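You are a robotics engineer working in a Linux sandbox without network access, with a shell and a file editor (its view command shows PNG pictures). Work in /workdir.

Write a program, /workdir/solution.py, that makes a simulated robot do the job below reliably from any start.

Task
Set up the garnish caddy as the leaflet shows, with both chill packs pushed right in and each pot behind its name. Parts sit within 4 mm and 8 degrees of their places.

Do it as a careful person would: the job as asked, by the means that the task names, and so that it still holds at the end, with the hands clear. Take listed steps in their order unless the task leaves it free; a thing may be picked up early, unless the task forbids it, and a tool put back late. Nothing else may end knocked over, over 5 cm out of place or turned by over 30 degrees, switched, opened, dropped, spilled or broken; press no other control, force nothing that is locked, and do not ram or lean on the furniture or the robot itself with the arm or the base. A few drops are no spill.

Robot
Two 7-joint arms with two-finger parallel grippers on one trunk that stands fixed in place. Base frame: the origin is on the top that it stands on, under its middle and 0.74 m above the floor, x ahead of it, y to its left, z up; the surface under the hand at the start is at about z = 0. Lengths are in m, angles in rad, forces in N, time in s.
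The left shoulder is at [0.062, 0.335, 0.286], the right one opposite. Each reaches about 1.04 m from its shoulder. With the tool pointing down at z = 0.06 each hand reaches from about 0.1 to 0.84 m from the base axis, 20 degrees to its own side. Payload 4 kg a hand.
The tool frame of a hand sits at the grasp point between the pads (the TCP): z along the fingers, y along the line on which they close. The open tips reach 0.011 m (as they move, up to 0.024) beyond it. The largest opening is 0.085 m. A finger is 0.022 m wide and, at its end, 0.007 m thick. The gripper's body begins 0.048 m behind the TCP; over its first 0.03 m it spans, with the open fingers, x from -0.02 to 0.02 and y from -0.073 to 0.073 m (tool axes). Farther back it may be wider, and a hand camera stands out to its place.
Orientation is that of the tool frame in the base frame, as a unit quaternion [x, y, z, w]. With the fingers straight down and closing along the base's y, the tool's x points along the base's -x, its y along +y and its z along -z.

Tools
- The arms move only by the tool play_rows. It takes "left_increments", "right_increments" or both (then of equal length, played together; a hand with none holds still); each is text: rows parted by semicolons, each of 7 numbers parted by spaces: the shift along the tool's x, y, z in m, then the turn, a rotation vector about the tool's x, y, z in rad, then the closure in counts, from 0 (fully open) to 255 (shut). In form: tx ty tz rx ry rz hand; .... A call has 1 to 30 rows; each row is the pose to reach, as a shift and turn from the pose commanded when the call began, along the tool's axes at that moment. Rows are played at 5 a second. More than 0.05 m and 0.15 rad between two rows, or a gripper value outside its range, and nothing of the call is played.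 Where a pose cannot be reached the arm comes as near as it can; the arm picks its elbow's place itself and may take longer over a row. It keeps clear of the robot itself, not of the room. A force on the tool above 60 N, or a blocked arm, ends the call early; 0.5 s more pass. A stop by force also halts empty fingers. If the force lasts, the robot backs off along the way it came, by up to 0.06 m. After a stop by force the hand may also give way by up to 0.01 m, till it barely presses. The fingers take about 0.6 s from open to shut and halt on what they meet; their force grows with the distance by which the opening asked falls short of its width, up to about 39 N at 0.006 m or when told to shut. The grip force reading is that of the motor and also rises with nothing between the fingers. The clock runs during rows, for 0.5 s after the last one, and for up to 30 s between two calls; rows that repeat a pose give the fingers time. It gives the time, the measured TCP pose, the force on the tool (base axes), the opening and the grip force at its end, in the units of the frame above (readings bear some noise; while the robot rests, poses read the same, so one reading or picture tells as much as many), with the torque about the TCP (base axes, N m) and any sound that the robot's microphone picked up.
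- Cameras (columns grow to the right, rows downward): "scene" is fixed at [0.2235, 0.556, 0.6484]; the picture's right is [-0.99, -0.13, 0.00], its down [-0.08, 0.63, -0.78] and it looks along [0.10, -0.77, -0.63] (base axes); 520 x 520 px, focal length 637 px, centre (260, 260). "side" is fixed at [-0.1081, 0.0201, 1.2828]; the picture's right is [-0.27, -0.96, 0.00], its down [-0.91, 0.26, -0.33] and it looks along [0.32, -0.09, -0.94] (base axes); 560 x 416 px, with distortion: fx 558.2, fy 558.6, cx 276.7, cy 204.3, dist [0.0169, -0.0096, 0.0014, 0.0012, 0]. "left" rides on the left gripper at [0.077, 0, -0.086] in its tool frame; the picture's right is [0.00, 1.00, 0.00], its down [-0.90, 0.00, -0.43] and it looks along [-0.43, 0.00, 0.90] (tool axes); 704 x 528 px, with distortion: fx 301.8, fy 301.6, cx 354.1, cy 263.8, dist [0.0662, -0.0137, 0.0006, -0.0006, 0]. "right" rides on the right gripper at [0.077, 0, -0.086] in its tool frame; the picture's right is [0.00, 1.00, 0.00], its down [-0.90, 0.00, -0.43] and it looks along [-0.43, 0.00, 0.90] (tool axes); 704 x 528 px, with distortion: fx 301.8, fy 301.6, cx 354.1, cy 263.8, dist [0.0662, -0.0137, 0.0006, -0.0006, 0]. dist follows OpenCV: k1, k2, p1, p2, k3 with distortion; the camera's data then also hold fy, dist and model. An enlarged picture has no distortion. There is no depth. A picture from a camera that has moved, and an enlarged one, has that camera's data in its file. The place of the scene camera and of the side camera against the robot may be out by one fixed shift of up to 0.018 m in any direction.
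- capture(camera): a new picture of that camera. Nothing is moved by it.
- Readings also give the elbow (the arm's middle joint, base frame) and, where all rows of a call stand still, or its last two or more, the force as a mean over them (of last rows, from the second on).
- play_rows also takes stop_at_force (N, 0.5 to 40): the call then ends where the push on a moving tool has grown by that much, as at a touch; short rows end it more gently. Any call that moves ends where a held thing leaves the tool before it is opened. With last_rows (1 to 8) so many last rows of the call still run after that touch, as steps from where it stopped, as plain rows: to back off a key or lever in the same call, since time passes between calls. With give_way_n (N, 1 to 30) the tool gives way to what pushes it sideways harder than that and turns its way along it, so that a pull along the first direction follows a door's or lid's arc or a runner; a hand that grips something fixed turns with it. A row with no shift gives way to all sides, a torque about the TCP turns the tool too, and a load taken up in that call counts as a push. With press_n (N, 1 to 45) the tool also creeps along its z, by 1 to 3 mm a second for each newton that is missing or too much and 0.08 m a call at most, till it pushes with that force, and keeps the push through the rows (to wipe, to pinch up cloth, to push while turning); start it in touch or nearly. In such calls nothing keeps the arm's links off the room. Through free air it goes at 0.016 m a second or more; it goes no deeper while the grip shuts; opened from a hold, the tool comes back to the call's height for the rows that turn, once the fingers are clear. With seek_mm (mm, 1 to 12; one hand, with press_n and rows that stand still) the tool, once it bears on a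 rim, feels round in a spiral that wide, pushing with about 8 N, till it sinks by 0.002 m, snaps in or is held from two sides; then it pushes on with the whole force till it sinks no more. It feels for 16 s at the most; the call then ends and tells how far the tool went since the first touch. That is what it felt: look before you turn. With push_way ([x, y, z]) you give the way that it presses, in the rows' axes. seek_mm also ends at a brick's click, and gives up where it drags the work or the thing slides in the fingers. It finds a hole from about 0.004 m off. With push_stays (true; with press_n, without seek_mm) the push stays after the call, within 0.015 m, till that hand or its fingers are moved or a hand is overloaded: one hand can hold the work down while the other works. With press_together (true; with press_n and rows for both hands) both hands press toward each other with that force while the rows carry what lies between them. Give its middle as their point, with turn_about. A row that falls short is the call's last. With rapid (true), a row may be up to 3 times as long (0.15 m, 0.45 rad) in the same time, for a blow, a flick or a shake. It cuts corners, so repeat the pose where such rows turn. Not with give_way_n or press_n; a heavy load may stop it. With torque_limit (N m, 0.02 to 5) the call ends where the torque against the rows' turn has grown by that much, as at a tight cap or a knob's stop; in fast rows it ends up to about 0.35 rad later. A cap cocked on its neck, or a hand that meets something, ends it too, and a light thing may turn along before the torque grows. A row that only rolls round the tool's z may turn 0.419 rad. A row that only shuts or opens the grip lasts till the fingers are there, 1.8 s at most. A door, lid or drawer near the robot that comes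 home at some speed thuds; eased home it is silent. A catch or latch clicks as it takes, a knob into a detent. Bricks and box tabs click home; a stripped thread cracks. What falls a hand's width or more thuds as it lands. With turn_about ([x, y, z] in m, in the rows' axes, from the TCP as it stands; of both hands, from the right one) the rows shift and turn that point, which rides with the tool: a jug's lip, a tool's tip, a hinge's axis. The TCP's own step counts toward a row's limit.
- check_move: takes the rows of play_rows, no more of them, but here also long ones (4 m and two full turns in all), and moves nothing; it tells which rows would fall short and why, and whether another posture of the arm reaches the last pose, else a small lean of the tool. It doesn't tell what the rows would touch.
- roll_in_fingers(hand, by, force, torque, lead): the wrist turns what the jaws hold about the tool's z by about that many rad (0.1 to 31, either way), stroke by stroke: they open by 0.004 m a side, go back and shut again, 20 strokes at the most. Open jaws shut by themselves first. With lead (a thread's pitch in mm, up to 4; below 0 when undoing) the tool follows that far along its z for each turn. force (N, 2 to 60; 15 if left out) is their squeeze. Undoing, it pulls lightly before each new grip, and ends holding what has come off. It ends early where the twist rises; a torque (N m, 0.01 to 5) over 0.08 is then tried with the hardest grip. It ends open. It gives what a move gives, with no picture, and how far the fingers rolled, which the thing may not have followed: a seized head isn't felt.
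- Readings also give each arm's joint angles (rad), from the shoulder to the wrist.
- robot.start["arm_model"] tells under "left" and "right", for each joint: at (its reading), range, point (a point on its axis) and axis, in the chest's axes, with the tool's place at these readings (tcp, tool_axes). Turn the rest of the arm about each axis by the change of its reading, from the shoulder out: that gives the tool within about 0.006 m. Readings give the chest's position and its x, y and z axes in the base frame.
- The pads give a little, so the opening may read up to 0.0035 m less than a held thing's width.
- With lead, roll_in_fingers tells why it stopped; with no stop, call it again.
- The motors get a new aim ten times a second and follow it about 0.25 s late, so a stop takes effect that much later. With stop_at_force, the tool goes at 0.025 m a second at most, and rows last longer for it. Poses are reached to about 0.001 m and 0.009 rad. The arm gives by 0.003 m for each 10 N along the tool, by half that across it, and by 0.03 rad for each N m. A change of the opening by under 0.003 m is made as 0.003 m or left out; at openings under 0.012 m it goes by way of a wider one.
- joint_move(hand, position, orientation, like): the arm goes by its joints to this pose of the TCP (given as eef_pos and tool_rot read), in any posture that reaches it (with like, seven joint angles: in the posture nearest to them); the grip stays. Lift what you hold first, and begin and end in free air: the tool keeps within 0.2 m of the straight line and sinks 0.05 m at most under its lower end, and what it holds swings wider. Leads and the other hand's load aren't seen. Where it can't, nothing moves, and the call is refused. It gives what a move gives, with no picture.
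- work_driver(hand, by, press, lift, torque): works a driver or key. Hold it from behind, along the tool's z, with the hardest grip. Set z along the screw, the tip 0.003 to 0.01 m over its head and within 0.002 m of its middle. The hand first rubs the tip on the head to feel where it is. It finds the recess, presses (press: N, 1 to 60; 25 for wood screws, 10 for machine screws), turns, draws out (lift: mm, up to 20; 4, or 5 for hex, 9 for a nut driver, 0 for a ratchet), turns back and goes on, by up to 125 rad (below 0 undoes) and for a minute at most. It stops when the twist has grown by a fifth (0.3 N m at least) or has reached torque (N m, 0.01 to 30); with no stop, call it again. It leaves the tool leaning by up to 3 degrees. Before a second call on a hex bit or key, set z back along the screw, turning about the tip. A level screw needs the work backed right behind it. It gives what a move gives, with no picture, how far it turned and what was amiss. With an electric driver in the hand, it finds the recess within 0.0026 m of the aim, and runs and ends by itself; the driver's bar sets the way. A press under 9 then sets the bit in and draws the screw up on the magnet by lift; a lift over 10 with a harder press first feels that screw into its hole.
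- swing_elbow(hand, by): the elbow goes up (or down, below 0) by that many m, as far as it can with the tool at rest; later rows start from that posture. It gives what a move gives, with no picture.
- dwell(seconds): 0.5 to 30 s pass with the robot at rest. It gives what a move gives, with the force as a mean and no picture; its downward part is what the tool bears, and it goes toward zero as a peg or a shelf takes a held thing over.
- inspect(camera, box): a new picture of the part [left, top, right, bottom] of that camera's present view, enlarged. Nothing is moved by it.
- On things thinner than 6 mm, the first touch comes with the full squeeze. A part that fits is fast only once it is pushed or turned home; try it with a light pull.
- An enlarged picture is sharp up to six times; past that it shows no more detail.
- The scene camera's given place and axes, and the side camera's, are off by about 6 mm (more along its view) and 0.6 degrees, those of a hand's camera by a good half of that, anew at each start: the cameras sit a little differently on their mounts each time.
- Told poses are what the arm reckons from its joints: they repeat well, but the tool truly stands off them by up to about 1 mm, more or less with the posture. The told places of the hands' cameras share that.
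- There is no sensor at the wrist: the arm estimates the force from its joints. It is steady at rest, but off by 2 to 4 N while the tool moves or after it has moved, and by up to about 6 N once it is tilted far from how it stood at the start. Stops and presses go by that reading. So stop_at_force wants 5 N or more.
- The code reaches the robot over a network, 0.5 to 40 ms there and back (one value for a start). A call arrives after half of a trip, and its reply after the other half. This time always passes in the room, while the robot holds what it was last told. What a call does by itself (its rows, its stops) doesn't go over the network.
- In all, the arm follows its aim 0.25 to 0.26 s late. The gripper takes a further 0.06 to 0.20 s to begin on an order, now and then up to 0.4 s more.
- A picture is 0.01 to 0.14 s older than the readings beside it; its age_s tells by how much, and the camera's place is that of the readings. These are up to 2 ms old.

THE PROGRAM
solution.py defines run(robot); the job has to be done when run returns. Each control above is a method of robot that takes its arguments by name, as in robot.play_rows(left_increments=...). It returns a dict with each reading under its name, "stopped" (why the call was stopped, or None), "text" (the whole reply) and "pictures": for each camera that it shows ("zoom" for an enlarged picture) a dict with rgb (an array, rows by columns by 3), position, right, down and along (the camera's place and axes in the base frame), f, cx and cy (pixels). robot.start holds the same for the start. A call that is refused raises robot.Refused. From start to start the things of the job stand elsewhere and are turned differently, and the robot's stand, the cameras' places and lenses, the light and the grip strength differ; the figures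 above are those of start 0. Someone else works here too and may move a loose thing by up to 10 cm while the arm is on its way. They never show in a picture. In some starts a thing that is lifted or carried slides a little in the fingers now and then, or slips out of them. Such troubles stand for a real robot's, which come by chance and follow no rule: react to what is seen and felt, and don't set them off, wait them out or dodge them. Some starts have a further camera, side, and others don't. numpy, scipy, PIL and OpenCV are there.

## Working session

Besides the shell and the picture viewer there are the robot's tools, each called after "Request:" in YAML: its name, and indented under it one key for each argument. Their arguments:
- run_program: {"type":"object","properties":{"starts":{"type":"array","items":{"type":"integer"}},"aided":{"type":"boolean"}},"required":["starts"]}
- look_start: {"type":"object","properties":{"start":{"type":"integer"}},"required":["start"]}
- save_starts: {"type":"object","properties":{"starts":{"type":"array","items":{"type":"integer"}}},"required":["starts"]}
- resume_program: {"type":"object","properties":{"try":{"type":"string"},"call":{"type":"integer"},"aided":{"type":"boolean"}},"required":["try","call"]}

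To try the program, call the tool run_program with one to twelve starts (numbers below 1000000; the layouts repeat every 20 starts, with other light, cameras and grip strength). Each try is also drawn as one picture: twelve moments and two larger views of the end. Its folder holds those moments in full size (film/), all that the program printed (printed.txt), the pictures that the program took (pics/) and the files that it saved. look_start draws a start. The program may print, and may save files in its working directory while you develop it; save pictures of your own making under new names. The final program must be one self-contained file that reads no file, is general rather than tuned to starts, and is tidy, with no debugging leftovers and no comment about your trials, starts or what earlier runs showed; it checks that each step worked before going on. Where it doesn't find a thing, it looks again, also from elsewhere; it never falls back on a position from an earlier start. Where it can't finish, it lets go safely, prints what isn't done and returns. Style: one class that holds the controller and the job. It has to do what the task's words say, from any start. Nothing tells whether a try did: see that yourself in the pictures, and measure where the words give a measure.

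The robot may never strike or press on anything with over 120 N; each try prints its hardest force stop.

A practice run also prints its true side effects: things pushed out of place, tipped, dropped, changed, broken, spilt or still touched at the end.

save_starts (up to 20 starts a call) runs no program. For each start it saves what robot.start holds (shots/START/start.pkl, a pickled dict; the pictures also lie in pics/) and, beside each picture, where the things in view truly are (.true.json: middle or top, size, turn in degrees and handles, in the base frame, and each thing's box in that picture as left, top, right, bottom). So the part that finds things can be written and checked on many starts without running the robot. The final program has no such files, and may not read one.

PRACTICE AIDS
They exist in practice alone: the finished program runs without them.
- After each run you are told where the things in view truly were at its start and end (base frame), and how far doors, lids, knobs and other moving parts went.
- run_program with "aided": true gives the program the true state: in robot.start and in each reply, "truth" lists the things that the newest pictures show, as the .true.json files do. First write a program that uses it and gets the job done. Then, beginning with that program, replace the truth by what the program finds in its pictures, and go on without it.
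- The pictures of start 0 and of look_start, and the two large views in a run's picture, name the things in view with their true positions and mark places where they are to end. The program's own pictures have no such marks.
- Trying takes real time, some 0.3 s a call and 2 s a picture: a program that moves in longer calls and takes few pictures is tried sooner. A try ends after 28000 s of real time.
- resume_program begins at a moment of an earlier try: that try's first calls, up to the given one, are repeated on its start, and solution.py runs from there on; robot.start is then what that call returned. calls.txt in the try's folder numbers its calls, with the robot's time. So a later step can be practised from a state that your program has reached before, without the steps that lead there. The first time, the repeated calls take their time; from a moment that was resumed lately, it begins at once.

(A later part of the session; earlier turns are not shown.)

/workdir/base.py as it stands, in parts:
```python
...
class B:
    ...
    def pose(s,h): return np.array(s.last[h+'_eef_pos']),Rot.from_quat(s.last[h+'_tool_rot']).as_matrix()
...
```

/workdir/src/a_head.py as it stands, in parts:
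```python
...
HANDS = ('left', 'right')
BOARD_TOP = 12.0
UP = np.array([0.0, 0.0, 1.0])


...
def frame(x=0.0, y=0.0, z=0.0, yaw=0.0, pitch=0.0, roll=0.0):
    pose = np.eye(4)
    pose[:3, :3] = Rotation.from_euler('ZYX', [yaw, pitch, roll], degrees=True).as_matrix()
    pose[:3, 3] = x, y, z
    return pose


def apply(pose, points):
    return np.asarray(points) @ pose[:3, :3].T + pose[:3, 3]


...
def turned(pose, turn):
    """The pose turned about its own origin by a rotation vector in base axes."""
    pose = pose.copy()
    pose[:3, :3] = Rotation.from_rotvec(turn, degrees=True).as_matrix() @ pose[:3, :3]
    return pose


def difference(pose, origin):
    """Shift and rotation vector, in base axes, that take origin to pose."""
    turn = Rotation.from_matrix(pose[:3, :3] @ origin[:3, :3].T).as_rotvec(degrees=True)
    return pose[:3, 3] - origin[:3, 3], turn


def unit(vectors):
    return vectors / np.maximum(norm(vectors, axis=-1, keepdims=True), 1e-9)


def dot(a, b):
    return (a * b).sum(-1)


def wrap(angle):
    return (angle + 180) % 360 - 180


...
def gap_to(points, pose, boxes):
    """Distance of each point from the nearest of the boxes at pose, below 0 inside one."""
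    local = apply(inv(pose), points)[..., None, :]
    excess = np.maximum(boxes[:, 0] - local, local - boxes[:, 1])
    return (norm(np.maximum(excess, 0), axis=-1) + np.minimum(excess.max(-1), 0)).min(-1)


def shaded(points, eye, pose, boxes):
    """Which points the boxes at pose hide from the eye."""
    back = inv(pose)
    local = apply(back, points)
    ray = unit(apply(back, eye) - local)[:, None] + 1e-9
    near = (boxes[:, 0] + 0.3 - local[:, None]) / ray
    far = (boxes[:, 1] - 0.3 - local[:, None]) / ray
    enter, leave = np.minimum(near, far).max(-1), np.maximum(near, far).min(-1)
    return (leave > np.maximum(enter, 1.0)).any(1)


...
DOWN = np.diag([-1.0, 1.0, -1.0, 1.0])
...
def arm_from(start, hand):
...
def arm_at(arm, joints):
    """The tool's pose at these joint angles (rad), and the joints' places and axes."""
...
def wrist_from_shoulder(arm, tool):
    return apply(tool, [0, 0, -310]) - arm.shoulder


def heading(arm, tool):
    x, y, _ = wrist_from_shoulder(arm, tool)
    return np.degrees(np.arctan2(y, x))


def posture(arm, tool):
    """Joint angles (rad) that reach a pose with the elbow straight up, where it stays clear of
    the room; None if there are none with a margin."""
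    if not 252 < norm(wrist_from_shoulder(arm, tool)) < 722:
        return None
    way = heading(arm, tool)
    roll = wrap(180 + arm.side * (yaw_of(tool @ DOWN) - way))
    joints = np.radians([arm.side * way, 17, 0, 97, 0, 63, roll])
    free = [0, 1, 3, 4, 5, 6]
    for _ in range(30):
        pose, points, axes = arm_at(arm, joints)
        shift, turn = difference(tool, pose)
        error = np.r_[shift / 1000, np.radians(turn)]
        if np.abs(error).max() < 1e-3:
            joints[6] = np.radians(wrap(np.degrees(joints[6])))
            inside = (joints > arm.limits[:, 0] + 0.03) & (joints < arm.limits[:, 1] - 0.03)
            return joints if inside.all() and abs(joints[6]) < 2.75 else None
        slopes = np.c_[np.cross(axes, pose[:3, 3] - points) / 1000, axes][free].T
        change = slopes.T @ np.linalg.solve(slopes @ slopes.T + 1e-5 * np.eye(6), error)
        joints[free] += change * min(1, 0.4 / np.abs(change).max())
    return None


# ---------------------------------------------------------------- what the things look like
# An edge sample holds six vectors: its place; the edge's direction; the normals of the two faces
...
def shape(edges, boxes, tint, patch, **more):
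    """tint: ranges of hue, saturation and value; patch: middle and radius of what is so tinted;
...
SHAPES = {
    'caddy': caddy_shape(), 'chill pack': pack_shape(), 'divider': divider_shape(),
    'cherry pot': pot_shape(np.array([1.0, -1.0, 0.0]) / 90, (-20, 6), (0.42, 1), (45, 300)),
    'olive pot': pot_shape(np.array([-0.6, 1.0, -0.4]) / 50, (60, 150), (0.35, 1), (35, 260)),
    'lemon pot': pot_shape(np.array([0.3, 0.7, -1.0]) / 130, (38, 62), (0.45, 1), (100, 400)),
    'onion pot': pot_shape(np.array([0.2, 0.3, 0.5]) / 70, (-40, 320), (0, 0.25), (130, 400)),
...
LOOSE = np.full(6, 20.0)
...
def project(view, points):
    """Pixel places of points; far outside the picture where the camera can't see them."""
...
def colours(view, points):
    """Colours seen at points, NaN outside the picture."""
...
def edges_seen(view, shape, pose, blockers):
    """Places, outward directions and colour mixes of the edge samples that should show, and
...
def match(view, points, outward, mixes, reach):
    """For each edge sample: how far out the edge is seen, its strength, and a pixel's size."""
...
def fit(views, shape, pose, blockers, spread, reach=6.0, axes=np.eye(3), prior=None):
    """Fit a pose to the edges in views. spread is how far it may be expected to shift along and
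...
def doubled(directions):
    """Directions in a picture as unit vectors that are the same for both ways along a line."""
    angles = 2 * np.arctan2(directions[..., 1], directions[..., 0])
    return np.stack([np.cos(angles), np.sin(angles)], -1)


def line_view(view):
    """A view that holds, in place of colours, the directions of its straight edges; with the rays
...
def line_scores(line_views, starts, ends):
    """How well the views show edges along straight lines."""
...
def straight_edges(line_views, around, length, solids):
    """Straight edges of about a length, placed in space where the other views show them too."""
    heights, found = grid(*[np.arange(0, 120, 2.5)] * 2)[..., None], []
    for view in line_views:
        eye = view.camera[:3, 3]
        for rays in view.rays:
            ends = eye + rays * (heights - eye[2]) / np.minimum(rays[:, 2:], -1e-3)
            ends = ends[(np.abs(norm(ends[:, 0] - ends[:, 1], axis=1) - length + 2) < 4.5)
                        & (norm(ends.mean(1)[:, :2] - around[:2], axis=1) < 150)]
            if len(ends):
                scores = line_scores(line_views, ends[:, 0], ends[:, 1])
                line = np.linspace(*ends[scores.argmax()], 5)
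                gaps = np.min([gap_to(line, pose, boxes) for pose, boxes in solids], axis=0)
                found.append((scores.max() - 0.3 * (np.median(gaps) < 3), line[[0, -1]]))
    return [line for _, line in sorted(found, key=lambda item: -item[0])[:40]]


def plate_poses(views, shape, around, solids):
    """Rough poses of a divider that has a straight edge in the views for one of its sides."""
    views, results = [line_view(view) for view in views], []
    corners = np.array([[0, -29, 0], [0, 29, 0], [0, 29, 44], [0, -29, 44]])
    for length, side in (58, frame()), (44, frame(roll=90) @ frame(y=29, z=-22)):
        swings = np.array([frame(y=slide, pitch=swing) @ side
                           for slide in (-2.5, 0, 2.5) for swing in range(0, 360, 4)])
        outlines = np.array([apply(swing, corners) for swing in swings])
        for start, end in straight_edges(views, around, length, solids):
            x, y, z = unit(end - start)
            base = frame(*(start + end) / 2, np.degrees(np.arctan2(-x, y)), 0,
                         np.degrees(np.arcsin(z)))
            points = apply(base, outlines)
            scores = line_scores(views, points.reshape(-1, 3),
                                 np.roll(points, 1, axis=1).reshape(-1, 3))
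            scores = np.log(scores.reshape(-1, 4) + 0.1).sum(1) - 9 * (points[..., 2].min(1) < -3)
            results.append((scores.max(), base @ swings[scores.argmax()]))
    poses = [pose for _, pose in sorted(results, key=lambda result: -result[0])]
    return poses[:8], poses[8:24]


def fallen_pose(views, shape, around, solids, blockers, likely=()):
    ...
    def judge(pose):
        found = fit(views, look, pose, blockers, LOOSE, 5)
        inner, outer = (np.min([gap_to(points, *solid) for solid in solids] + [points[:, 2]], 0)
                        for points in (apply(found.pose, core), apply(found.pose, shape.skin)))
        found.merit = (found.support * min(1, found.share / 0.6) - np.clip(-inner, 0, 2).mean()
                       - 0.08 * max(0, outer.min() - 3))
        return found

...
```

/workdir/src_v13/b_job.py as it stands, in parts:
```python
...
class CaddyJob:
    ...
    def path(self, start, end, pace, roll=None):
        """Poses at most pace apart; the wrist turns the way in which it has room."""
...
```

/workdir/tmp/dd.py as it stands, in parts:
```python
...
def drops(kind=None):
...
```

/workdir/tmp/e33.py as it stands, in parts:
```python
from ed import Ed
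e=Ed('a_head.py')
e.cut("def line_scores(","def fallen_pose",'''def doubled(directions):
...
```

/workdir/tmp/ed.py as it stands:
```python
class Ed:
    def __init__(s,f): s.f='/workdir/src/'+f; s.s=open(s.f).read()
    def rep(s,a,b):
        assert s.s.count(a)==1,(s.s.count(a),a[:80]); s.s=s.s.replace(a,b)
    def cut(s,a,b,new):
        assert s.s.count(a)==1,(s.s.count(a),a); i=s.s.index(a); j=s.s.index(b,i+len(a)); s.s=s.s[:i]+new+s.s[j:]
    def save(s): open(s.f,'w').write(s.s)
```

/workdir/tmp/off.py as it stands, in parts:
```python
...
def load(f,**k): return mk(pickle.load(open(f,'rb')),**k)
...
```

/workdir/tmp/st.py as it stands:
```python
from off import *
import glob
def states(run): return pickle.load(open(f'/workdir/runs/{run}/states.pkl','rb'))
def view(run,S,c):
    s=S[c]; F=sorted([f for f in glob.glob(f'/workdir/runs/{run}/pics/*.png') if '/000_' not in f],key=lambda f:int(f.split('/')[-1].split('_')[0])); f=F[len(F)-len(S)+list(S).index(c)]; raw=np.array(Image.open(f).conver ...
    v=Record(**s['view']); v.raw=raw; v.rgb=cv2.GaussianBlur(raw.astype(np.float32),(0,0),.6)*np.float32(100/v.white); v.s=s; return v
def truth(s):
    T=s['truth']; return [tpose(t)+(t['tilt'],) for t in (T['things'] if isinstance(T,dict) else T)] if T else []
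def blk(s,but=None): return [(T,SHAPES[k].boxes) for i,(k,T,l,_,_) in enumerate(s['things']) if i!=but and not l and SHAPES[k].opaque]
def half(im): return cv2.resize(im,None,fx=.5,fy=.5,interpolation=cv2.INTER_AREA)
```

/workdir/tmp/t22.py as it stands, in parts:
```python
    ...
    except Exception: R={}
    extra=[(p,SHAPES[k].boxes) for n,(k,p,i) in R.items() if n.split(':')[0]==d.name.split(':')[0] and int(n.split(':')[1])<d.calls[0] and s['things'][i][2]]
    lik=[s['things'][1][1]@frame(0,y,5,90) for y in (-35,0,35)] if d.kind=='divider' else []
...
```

```bash
cd /workdir/tmp && cat > e34.py <<'E'
from ed import Ed
e=Ed('a_head.py')
e.rep('''def shaded(points''','''def least_gap(points, solids):
    """Distance of each point from the table and the nearest of the solids (pose, boxes)."""
    return np.min([gap_to(points, *solid) for solid in solids] + [points[..., 2]], axis=0)


def shaded(points''')
e.rep('''                gaps = np.min([gap_to(line, pose, boxes) for pose, boxes in solids], axis=0)
                found.append((scores.max() - 0.3 * (np.median(gaps) < 3), line[[0, -1]]))''',
'''                known = np.median(least_gap(line, solids)) < 1.5
                found.append((scores.max() - 0.4 * known, line[[0, -1]]))''')
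e.rep("around[:2], axis=1) < 150)]","around[:2], axis=1) < 125)]")
e.rep('''            scores = line_scores(views, points.reshape(-1, 3),
                                 np.roll(points, 1, axis=1).reshape(-1, 3))
            scores = np.log(scores.reshape(-1, 4) + 0.1).sum(1) - 9 * (points[..., 2].min(1) < -3)
''','''            others = np.roll(points, 1, axis=1)
            seen = line_scores(views, points.reshape(-1, 3), others.reshape(-1, 3)).reshape(-1, 4)
            gaps = least_gap(np.concatenate([(points + others) / 2, points], axis=1), solids)
            seen = np.where(gaps[:, :4] < 0.5, np.minimum(seen, 0.4), seen)
            scores = (np.log(seen + 0.2).sum(1) - 0.5 * np.clip(-gaps - 1.5, 0, 4).sum(1)
                      - 0.3 * np.clip(gaps.min(1) - 5, 0, 10))
''')
e.rep('''        inner, outer = (np.min([gap_to(points, *solid) for solid in solids] + [points[:, 2]], 0)
                        for points in (apply(found.pose, core), apply(found.pose, shape.skin)))
''','''        inner, outer = (least_gap(apply(found.pose, part), solids) for part in (core, shape.skin))
''')
e.rep('''                       - 0.08 * max(0, outer.min() - 3))''','''                       - 0.08 * max(0, outer.min() - 3)
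                       - norm(found.pose[:2, 3] - around[:2]) / 1500)''')
e.save()
E
python3 e34.py; sed -i "s/ and s\['things'\]\[i\]\[2\]\]/]/" t22.py; python3 - <<'E'
import pickle,sys
sys.path.insert(0,'/workdir/src')
from a_head import *
R=pickle.load(open('fallen.pkl','rb')); R['14:93']=('divider',frame(476,106,14.6,90,90)@frame(z=-22),11); pickle.dump(R,open('fallen.pkl','wb'))
E
(timeout 550 python3 t22.py divider 14:60 14:92 14:124 15:134 15:166 15:198 17:60 17:92 17:124 > o1.txt 2>&1 &) ;  python3 t22.py divider 18:140 18:168 18:196 20:60 20:92 20:124 23:60 23:92 23:124; sleep 20; cat o1.txt
```

```text
18:140 divider merit 0.95 sup 0.96 err [ 0.1 -0.2  1.4] tilt 75 true 104 t 8.2 []
18:168 divider merit 0.89 sup 0.91 err [2.8 0.4 0.1] tilt 174 true 0 t 6.6 []
18:196 divider merit 0.80 sup 0.81 err [-0.7 -0.1 -1.6] tilt 3 true 3 t 6.4 []
20:60 divider merit 0.95 sup 0.96 err [ 0.1 -0.3  0.9] tilt 83 true 97 t 7.7 []
20:92 divider merit 0.94 sup 0.94 err [ 0.3 -0.1  0.1] tilt 179 true 0 t 7.2 []
20:124 divider merit 0.95 sup 0.96 err [ 0.4 -0.7 -0.2] tilt 96 true 94 t 8.0 []
23:60 divider merit 0.86 sup 0.87 err [-0.3 -0.8 -0.3] tilt 180 true 0 t 8.6 []
23:92 divider merit 0.90 sup 0.92 err [ 2.5 -0.1 -0.5] tilt 175 true 0 t 9.3 []
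23:124 divider merit 0.93 sup 0.95 err [ 2.2  0.3 -0.1] tilt 177 true 0 t 10.3 []
14:60 divider merit 0.94 sup 0.95 err [-0.2 -1.3 -0.1] tilt 91 true 90 t 7.4 []
14:92 divider merit 0.76 sup 0.78 err [ 1.  -0.9 -0.5] tilt 156 true 25 t 11.1 []
14:124 divider merit 0.79 sup 0.90 err [ 0.3 -1.2  1.9] tilt 69 true 112 t 8.2 []
15:134 divider merit 0.76 sup 0.81 err [-32.9  56.8  -8.5] tilt 13 true 6 t 6.1 []
15:166 divider merit 0.94 sup 0.95 err [ 0.2 -1.   0.6] tilt 75 true 75 t 8.6 []
15:198 divider merit 0.65 sup 0.71 err [-29.3 -23.6  27.4] tilt 89 true 32 t 10.9 []
17:60 divider merit 0.87 sup 0.91 err [-0.4  0.6  0.7] tilt 127 true 56 t 8.0 []
17:92 divider merit 0.94 sup 0.95 err [ 0.2 -0.2 -0.3] tilt 3 true 0 t 7.0 []
17:124 divider merit 0.86 sup 0.89 err [-1.4 -0.7  2.3] tilt 90 true 90 t 8.6 []
```

```bash
cd /workdir/tmp && tail -3 o1.txt; cat > t24.py <<'E'
from dd import *
R=pickle.load(open('fallen.pkl','rb'))
corners = np.array([[0, -29, 0], [0, 29, 0], [0, 29, 44], [0, -29, 44]])
for d in [d for d in drops('divider') if d.name in sys.argv[1:]]:
    V=[view(d.run,d.S,c) for c in d.calls]; s=d.s; sh=SHAPES[d.kind]; LV=[line_view(v) for v in V]
    extra=[(p,SHAPES[k].boxes) for n,(k,p,i) in R.items() if n.split(':')[0]==d.name.split(':')[0] and int(n.split(':')[1])<d.calls[0]]
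    solids=[(T,SHAPES[k].boxes) for i,(k,T,l,_,_) in enumerate(s['things']) if i!=d.index and not l]+[(s['board'],SHAPES['board'].boxes)]+extra
    B=blk(s,d.index)+extra; out=[]
    for k,p in enumerate(sum(plate_poses(V,sh,d.P,solids),[])):
        f=fit(V,sh.fallen,p,B,LOOSE,5); c=apply(f.pose,corners); e=norm(apply(f.pose,sh.middle)-d.centre)
        st=[];gd=[]
        for v,lv in zip(V,LV):
            P,O,M,_=edges_seen(v,sh.fallen,f.pose,B); off,s_,px=match(v,P,O,M,.9); ok=(s_>.15)&(np.abs(off)<.5+.9*px)
            if len(P):
                T=np.cross(O,P-v.camera[:3,3]); way=doubled(project(v,P+unit(T))-project(v,P)); seen=np.nan_to_num(colours(lv,P)); g=(8*dot(seen[:,:2],way)-7*seen[:,2])>.25
                st.append(ok); gd.append(g&ok)
        out.append((e<4,f.support,np.concatenate(gd).mean(),k,round(e),line_scores(LV,c,np.roll(c,1,0)).round(2),least_gap(apply(f.pose,sh.skin),solids).min().round(1)))
    print(d.name)
    for t in (True,False):
        for o in sorted([o for o in out if o[0]==t],key=lambda o:-o[1])[:1 if t else 2]: print('   ',t,'sup %.2f dir %.2f'%o[1:3],*o[3:])
E
(python3 t24.py 14:92 14:124 15:134 15:198 17:60 > o1.txt 2>&1 &) ; python3 t24.py 17:124 18:168 23:60 23:92 20:60; sleep 15; cat o1.txt
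```

```text
17:60 divider merit 0.87 sup 0.91 err [-0.4  0.6  0.7] tilt 127 true 56 t 8.0 []
17:92 divider merit 0.94 sup 0.95 err [ 0.2 -0.2 -0.3] tilt 3 true 0 t 7.0 []
17:124 divider merit 0.86 sup 0.89 err [-1.4 -0.7  2.3] tilt 90 true 90 t 8.6 []
17:124
    True sup 0.89 dir 0.78 0 3 [0.78 0.92 0.74 0.95] 1.3
    False sup 0.90 dir 0.80 18 79 [0.15 0.97 0.21 0.33] -1.3
    False sup 0.78 dir 0.75 16 156 [0.47 0.6  0.37 0.8 ] -0.8
18:168
    True sup 0.91 dir 0.80 2 3 [0.42 0.94 0.37 0.73] 0.2
    False sup 0.86 dir 0.80 7 148 [0.74 0.84 0.92 0.  ] -0.4
    False sup 0.82 dir 0.73 11 10 [0.91 0.37 0.39 0.13] -2.1
20:60
    True sup 0.96 dir 0.78 3 1 [0.47 0.89 0.69 0.8 ] -0.4
    False sup 0.95 dir 0.85 6 43 [0.24 0.67 0.46 0.59] -1.7
    False sup 0.93 dir 0.84 14 51 [0.79 0.22 0.49 0.42] -3.4
23:60
    True sup 0.88 dir 0.74 9 1 [0.31 0.81 0.28 0.93] -0.4
    False sup 0.98 dir 0.92 1 96 [0.1  0.82 0.12 0.29] -2.8
    False sup 0.96 dir 0.87 5 132 [0.14 0.31 0.03 0.78] -2.5
23:92
    True sup 0.92 dir 0.84 2 3 [0.6  0.98 0.5  0.9 ] -0.1
    False sup 0.87 dir 0.72 20 90 [0.4  0.97 0.23 0.8 ] -0.6
    False sup 0.86 dir 0.80 8 6 [0.53 0.8  0.4  0.92] -0.4
14:92
    True sup 0.78 dir 0.65 21 1 [0.53 0.83 0.56 0.23] -0.7
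    False sup 0.89 dir 0.81 11 75 [0.72 0.   0.3  0.02] -3.9
    False sup 0.89 dir 0.77 4 101 [0.21 0.47 0.13 0.4 ] -2.6
14:124
    True sup 0.90 dir 0.77 3 2 [0.64 0.9  0.57 0.66] -1.3
    False sup 0.99 dir 0.83 15 57 [0.39 0.9  0.76 0.86] -0.8
    False sup 0.99 dir 0.83 19 57 [0.39 0.9  0.76 0.86] -0.8
15:134
    True sup 0.94 dir 0.71 11 1 [0.06 1.   0.   0.43] -0.3
    False sup 0.81 dir 0.53 4 66 [0.61 0.7  0.35 0.62] 2.4
    False sup 0.80 dir 0.53 1 66 [0.61 0.7  0.36 0.63] 2.2
15:198
    False sup 0.99 dir 0.87 21 97 [0.69 0.33 0.63 0.44] -3.9
    False sup 0.97 dir 0.93 6 92 [0.73 0.24 0.42 0.2 ] -5.2
17:60
    True sup 0.91 dir 0.81 3 1 [0.78 0.91 0.7  0.72] -1.2
    False sup 0.89 dir 0.72 20 108 [0.26 0.7  0.27 0.53] -1.6
    False sup 0.77 dir 0.67 19 167 [0.54 0.36 0.38 0.4 ] 4.7
```

```bash
cd /workdir/tmp && grep -n "other arm" ../runs/*/log.txt | cut -c1-330 | head; grep -n REFUSED ../runs/01[34]*/log.txt | cut -c1-300 | head -5; ls ../shots | head -3; cat > t25.py <<'E'
from st import *
st=pickle.load(open(sorted(glob.glob('/workdir/shots/*/start.pkl'))[0],'rb'))
A={h:arm_from(st,h) for h in HANDS}
print(A['left'].limits.round(2)); print(A['left'].points.round())
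PARKS = {'left': frame(400, 360, 330, 90) @ DOWN, 'right': frame(500, -360, 350, -90) @ DOWN}
for h in HANDS:
    q=posture(A[h],PARKS[h]); print(h,q, arm_at(A[h],q)[1].round().tolist())
t=time.time();n=0
for h,P in [('left',(400,100,35)),('left',(250,150,35)),('left',(250,0,35)),('right',(330,-280,35)),('right',(230,-150,35)),('right',(460,-280,35))]:
    print(h,P)
    for tilt in (30,45,60):
        s=''
        for way in range(0,360,30):   # direction in which the wrist stands off
            c=''
            for flip in (0,180):
                T=frame(*P,way,tilt)@frame(yaw=flip)@DOWN; q=posture(A[h],T); n+=1
                c+='-' if q is None else ('H' if T[2,0]>0 else 'L') if abs(q[5])>.35 else 's'
            s+=f' {way}:{c}'
        print('  ',tilt,s)
print((time.time()-t)/n)
E
python3 t25.py
```

```text
../runs/014_start20/log.txt:59:[292 477s]      CALL  ['left hand out of reach, approached as far as the arm can: row 7 (row 7: the arm would meet the other arm; short by 0.019 m and 0.0 rad)'] F [0.2, 0.6, 0.5] at [0.4659, -0.2314, 0.1373]
../runs/014_start20/log.txt:63:[293 479s]      CALL  ['left hand out of reach, approached as far as the arm can: row 1 (row 1: the arm would meet the other arm; short by 0.018 m and 0.0 rad)'] F [-0.4, 0.9, 1.1] at [0.4666, -0.2322, 0.1372]
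../runs/014_start20/log.txt:67:[294 480s]      CALL  ['left hand out of reach, approached as far as the arm can: row 1 (row 1: the arm would meet the other arm; short by 0.018 m and 0.0 rad)'] F [-0.4, 1.0, 1.2] at [0.4666, -0.2322, 0.1377]
../runs/014_start20/log.txt:70:[298 489s]    CALL  ['left hand out of reach, approached as far as the arm can: row 6 (row 6: the arm would meet the other arm; short by 0.026 m and 0.0 rad)'] F [-1.1, -1.3, 1.2] at [0.4671, -0.2325, 0.1386]
../runs/014_start20/log.txt:71:[300 492s]    CALL  ['left hand out of reach, approached as far as the arm can: row 1 (row 1: the arm would meet the other arm; short by 0.008 m and 0.0 rad)'] F [-1.2, -1.3, 0.8] at [0.4671, -0.2325, 0.1388]
../runs/014_start20/log.txt:74:[302 493s]    CALL  ['left hand out of reach, approached as far as the arm can: row 1 (row 1: the arm would meet the other arm; short by 0.005 m and 0.0 rad)'] F [-1.7, -1.2, 1.1] at [0.467, -0.2319, 0.1394]
../runs/014_start20/log.txt:78:[304 498s]    CALL  ['left hand out of reach, approached as far as the arm can: row 1 (row 1: the arm would meet the other arm; short by 0.008 m and 0.0 rad)'] F [-1.6, -1.2, 1.1] at [0.4671, -0.2319, 0.1393]
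../runs/014_start20/log.txt:79:[306 500s]    CALL  ['left hand out of reach, approached as far as the arm can: row 1 (row 1: the arm would meet the other arm; short by 0.008 m and 0.0 rad)'] F [-1.5, -1.1, 1.1] at [0.4671, -0.2319, 0.1393]
../runs/014_start20/log.txt:80:[308 503s]    CALL  ['left hand out of reach, approached as far as the arm can: row 1 (row 1: the arm would meet the other arm; short by 0.008 m and 0.0 rad)'] F [-1.6, -1.3, 1.0] at [0.4671, -0.2319, 0.1392]
../runs/014_start20/log.txt:81:[310 504s]    CALL  ['left hand out of reach, approached as far as the arm can: row 1 (row 1: the arm would meet the other arm; short by 0.008 m and 0.0 rad)'] F [-1.5, -1.2, 1.1] at [0.4671, -0.2319, 0.1392]
../runs/013_start2/log.txt:12:[44 84s]   REFUSED joint_move it found no way there; nothing moved
0
1
10
[[-3.05  3.05]
 [-2.2   2.2 ]
 [-3.05  3.05]
 [ 0.03  2.53]
 [-3.05  3.05]
 [-2.04  2.04]
 [-3.05  3.05]]
[[ 60. 330. 158.]
 [ 61. 335. 286.]
 [ 94. 332. 494.]
 [120. 319. 702.]
 [277. 181. 692.]
 [358. 114. 686.]
 [359. 114. 519.]]
left [-0.09  0.08  0.    1.7   0.    1.36  1.66] [[60.0, 330.0, 158.0], [59.0, 335.0, 286.0], [76.0, 343.0, 496.0], [93.0, 339.0, 705.0], [297.0, 351.0, 662.0], [400.0, 360.0, 639.0], [400.0, 360.0, 472.0]]
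right [-0.07  0.31  0.    1.35  0.    1.48  1.64] [[60.0, -330.0, 158.0], [60.0, -335.0, 286.0], [123.0, -346.0, 486.0], [187.0, -344.0, 687.0], [395.0, -353.0, 668.0], [500.0, -360.0, 659.0], [500.0, -360.0, 492.0]]
left (400, 100, 35)
   30  0:-L 30:HL 60:HL 90:HL 120:-L 150:H- 180:-L 210:HL 240:HL 270:HL 300:-L 330:-L
   45  0:-L 30:HL 60:HL 90:-L 120:-- 150:-- 180:-L 210:-L 240:HL 270:HL 300:-L 330:-L
   60  0:-L 30:-L 60:-L 90:-L 120:-- 150:-- 180:HL 210:-L 240:-L 270:-L 300:-L 330:--
left (250, 150, 35)
   30  0:-L 30:-L 60:-L 90:-- 120:-- 150:-- 180:-- 210:-L 240:-L 270:-L 300:-L 330:-L
   45  0:-L 30:-L 60:-L 90:-- 120:-- 150:-- 180:-- 210:-L 240:-L 270:-L 300:-L 330:-L
   60  0:-L 30:-L 60:-L 90:-- 120:-- 150:-- 180:-- 210:-L 240:-L 270:-L 300:-L 330:-L
left (250, 0, 35)
   30  0:HL 30:HL 60:HL 90:-L 120:-- 150:-L 180:HL 210:HL 240:HL 270:-L 300:-L 330:-L
   45  0:-L 30:-L 60:-L 90:-- 120:-- 150:-- 180:-L 210:-L 240:-L 270:-L 300:-L 330:-L
   60  0:-L 30:-L 60:-L 90:-- 120:-- 150:-- 180:-L 210:-L 240:-L 270:-L 300:-L 330:-L
right (330, -280, 35)
   30  0:-L 30:-L 60:-L 90:-L 120:-L 150:-- 180:-- 210:-- 240:-- 270:-L 300:-L 330:-L
   45  0:-L 30:-L 60:-L 90:-L 120:-L 150:-- 180:-- 210:-- 240:-- 270:-L 300:-L 330:-L
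   60  0:-L 30:-L 60:-L 90:-L 120:-L 150:-- 180:-- 210:-- 240:-- 270:-L 300:-L 330:-L
right (230, -150, 35)
   30  0:-L 30:-L 60:-L 90:-L 120:-L 150:-L 180:-- 210:-- 240:-- 270:-- 300:-- 330:-L
   45  0:-L 30:-L 60:-L 90:-L 120:-L 150:-L 180:-- 210:-- 240:-- 270:-- 300:-L 330:-L
   60  0:-L 30:-L 60:-L 90:-L 120:-L 150:-L 180:-- 210:-- 240:-- 270:-- 300:-L 330:-L
right (460, -280, 35)
   30  0:-L 30:-L 60:HL 90:HL 120:HL 150:-L 180:-- 210:-L 240:HL 270:HL 300:HL 330:-L
   45  0:-L 30:-L 60:-L 90:HL 120:-L 150:-L 180:-- 210:-- 240:-L 270:-L 300:HL 330:-L
   60  0:-L 30:-L 60:-L 90:-L 120:-L 150:HL 180:-- 210:-- 240:-L 270:-L 300:-L 330:-L
0.0010648684369193183
```

View /workdir/runs/013_start2/film/07_343s.png

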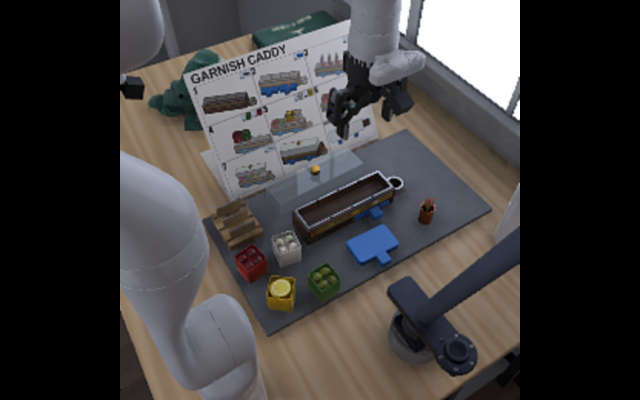

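```bash
cd /workdir/tmp && cat > e35.py <<'E'
from ed import Ed
e=Ed('a_head.py')
e.cut("def posture(arm, tool):","# ---------------------------------------------------------------- what the things",'''def tilt_of(pose):
    return np.degrees(np.arccos(np.clip(pose[2, 2], -1, 1)))


def solve_joints(arm, tool, swivel):
    """Joint angles (rad) that reach a pose with the third one given and with a margin, or None."""
    way = heading(arm, tool)
    upright = turned(tool, difference(DOWN, frame(yaw=spin_of(tool, DOWN)) @ DOWN)[1] * 0)
    roll = wrap(180 + arm.side * (spin_of(tool, DOWN) - way))
    joints = np.radians([arm.side * way, 17, swivel, 97, 0, 63, roll])
    free = [0, 1, 3, 4, 5, 6]
    for _ in range(30):
        pose, points, axes = arm_at(arm, joints)
        shift, turn = difference(tool, pose)
        error = np.r_[shift / 1000, np.radians(turn)]
        if np.abs(error).max() < 1e-3:
            joints[6] = np.radians(wrap(np.degrees(joints[6])))
            inside = (joints > arm.limits[:, 0] + 0.03) & (joints < arm.limits[:, 1] - 0.03)
            clear = points[:, 1].min() > WALL + 70 and joints[5] > 0.4
            return joints if inside.all() and clear and abs(joints[6]) < 2.75 else None
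        slopes = np.c_[np.cross(axes, pose[:3, 3] - points) / 1000, axes][free].T
        change = slopes.T @ np.linalg.solve(slopes @ slopes.T + 1e-5 * np.eye(6), error)
        joints[free] += change * min(1, 0.4 / np.abs(change).max())
    return None


def posture(arm, tool):
    """Joint angles that reach a pose with the elbow straight up, where it stays clear of the
    room, or for a leaning tool as near to that as may be; None if there are none."""
    if 252 < norm(wrist_from_shoulder(arm, tool)) < 722:
        for swivel in (0, 30, -30, 60, -60) if tilt_of(tool @ DOWN) > 20 else [0]:
            if (joints := solve_joints(arm, tool, swivel)) is not None:
                return joints
    return None


''')
e.rep("    upright = turned(tool, difference(DOWN, frame(yaw=spin_of(tool, DOWN)) @ DOWN)[1] * 0)\n","")
e.rep('''def unit(vectors):''','''def spin_of(pose, origin):
    """The part about the vertical of the turn that takes origin to pose."""
    quaternion = Rotation.from_matrix(pose[:3, :3] @ origin[:3, :3].T).as_quat()
    return wrap(2 * np.degrees(np.arctan2(quaternion[2], quaternion[3])))


def unit(vectors):''')
e.rep("BOARD_TOP = 12.0\n","BOARD_TOP = 12.0\nWALL = -480.0\n")
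e.save()
E
python3 e35.py; sed -i "s/c+='-' if q is None else .*/c+='-' if q is None else ('HGF' if T[2,0]>0 else 'Lkj')[round(abs(q[2])\/.52)]/" t25.py; python3 t25.py | tail -25; cat > t26.py <<'E'
from st import *
import json
for f in sorted(glob.glob('/workdir/shots/*/pics/*scene*.true.json'))[:1]+sorted(glob.glob('/workdir/shots/*/pics/*side*.true.json'))[:1]:
    T=json.load(open(f)); T=T['things'] if isinstance(T,dict) else T
    print(f,[(t['name'],t['centre'],t['size']) for t in T if t['name'] not in SHAPES])
E
python3 t26.py
```

```text
left (400, 100, 35)
   30  0:GL 30:HL 60:HL 90:HL 120:GL 150:Gk 180:GL 210:HL 240:HL 270:HL 300:GL 330:FL
   45  0:GL 30:HL 60:HL 90:-L 120:-- 150:-- 180:GL 210:GL 240:HL 270:HL 300:GL 330:FL
   60  0:GL 30:GL 60:GL 90:-L 120:-- 150:-- 180:HL 210:-L 240:GL 270:GL 300:GL 330:--
left (250, 150, 35)
   30  0:GL 30:GL 60:-L 90:-- 120:-- 150:-- 180:-- 210:-L 240:GL 270:GL 300:GL 330:GL
   45  0:GL 30:GL 60:GL 90:-- 120:-- 150:-- 180:-- 210:FL 240:GL 270:GL 300:GL 330:GL
   60  0:GL 30:GL 60:GL 90:-- 120:-- 150:-- 180:-- 210:FL 240:GL 270:GL 300:GL 330:GL
left (250, 0, 35)
   30  0:HL 30:HL 60:HL 90:FL 120:-- 150:FL 180:HL 210:HL 240:HL 270:GL 300:FL 330:GL
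   45  0:GL 30:GL 60:-L 90:-- 120:-- 150:-- 180:-L 210:GL 240:GL 270:GL 300:FL 330:GL
   60  0:GL 30:GL 60:-L 90:-- 120:-- 150:-- 180:-L 210:GL 240:GL 270:GL 300:-L 330:GL
right (330, -280, 35)
   30  0:GL 30:GL 60:GL 90:GL 120:-L 150:-- 180:-- 210:-- 240:-- 270:-- 300:-- 330:FL
   45  0:FL 30:GL 60:GL 90:GL 120:FL 150:-- 180:-- 210:-- 240:-- 270:-- 300:-- 330:FL
   60  0:FL 30:GL 60:GL 90:GL 120:FL 150:-- 180:-- 210:-- 240:-- 270:-- 300:-- 330:--
right (230, -150, 35)
   30  0:GL 30:GL 60:GL 90:GL 120:GL 150:-L 180:-- 210:-- 240:-- 270:-- 300:-- 330:GL
   45  0:GL 30:GL 60:GL 90:GL 120:GL 150:GL 180:-- 210:-- 240:-- 270:-- 300:FL 330:GL
   60  0:GL 30:GL 60:GL 90:GL 120:GL 150:GL 180:-- 210:-- 240:-- 270:-- 300:GL 330:FL
right (460, -280, 35)
   30  0:GL 30:GL 60:HL 90:HL 120:HL 150:GL 180:Gk 210:GL 240:-- 270:-- 300:-- 330:-L
   45  0:FL 30:GL 60:GL 90:HL 120:GL 150:GL 180:-- 210:-- 240:-- 270:-- 300:-- 330:-L
   60  0:-L 30:GL 60:GL 90:GL 120:FL 150:HL 180:-- 210:-- 240:-- 270:-- 300:-- 330:--
0.002802804112434387
/workdir/shots/0/pics/000_scene.true.json [('clear hood', [0.467, -0.085, 0.042], [0.227, 0.066, 0.059]), ('caddy leaflet', [0.625, -0.105, 0.133], [0.42, 0.193, 0.265]), ('garnish caddy', [0.36, -0.118, 0.04], [0.273, 0.067, 0.056]), ('grey prep board', [0.355, -0.105, 0.006], [0.58, 0.32, 0.012]), ('divider block', [0.45, 0.125, 0.022], [0.08, 0.1, 0.02])]
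/workdir/shots/0/pics/000_side.true.json [('clear hood', [0.467, -0.085, 0.042], [0.227, 0.066, 0.059]), ('caddy leaflet', [0.625, -0.105, 0.133], [0.42, 0.193, 0.265]), ('garnish caddy', [0.36, -0.118, 0.04], [0.273, 0.067, 0.056]), ('grey prep board', [0.355, -0.105, 0.006], [0.58, 0.32, 0.012]), ('divider block', [0.45, 0.125, 0.022], [0.08, 0.1, 0.02])]
```

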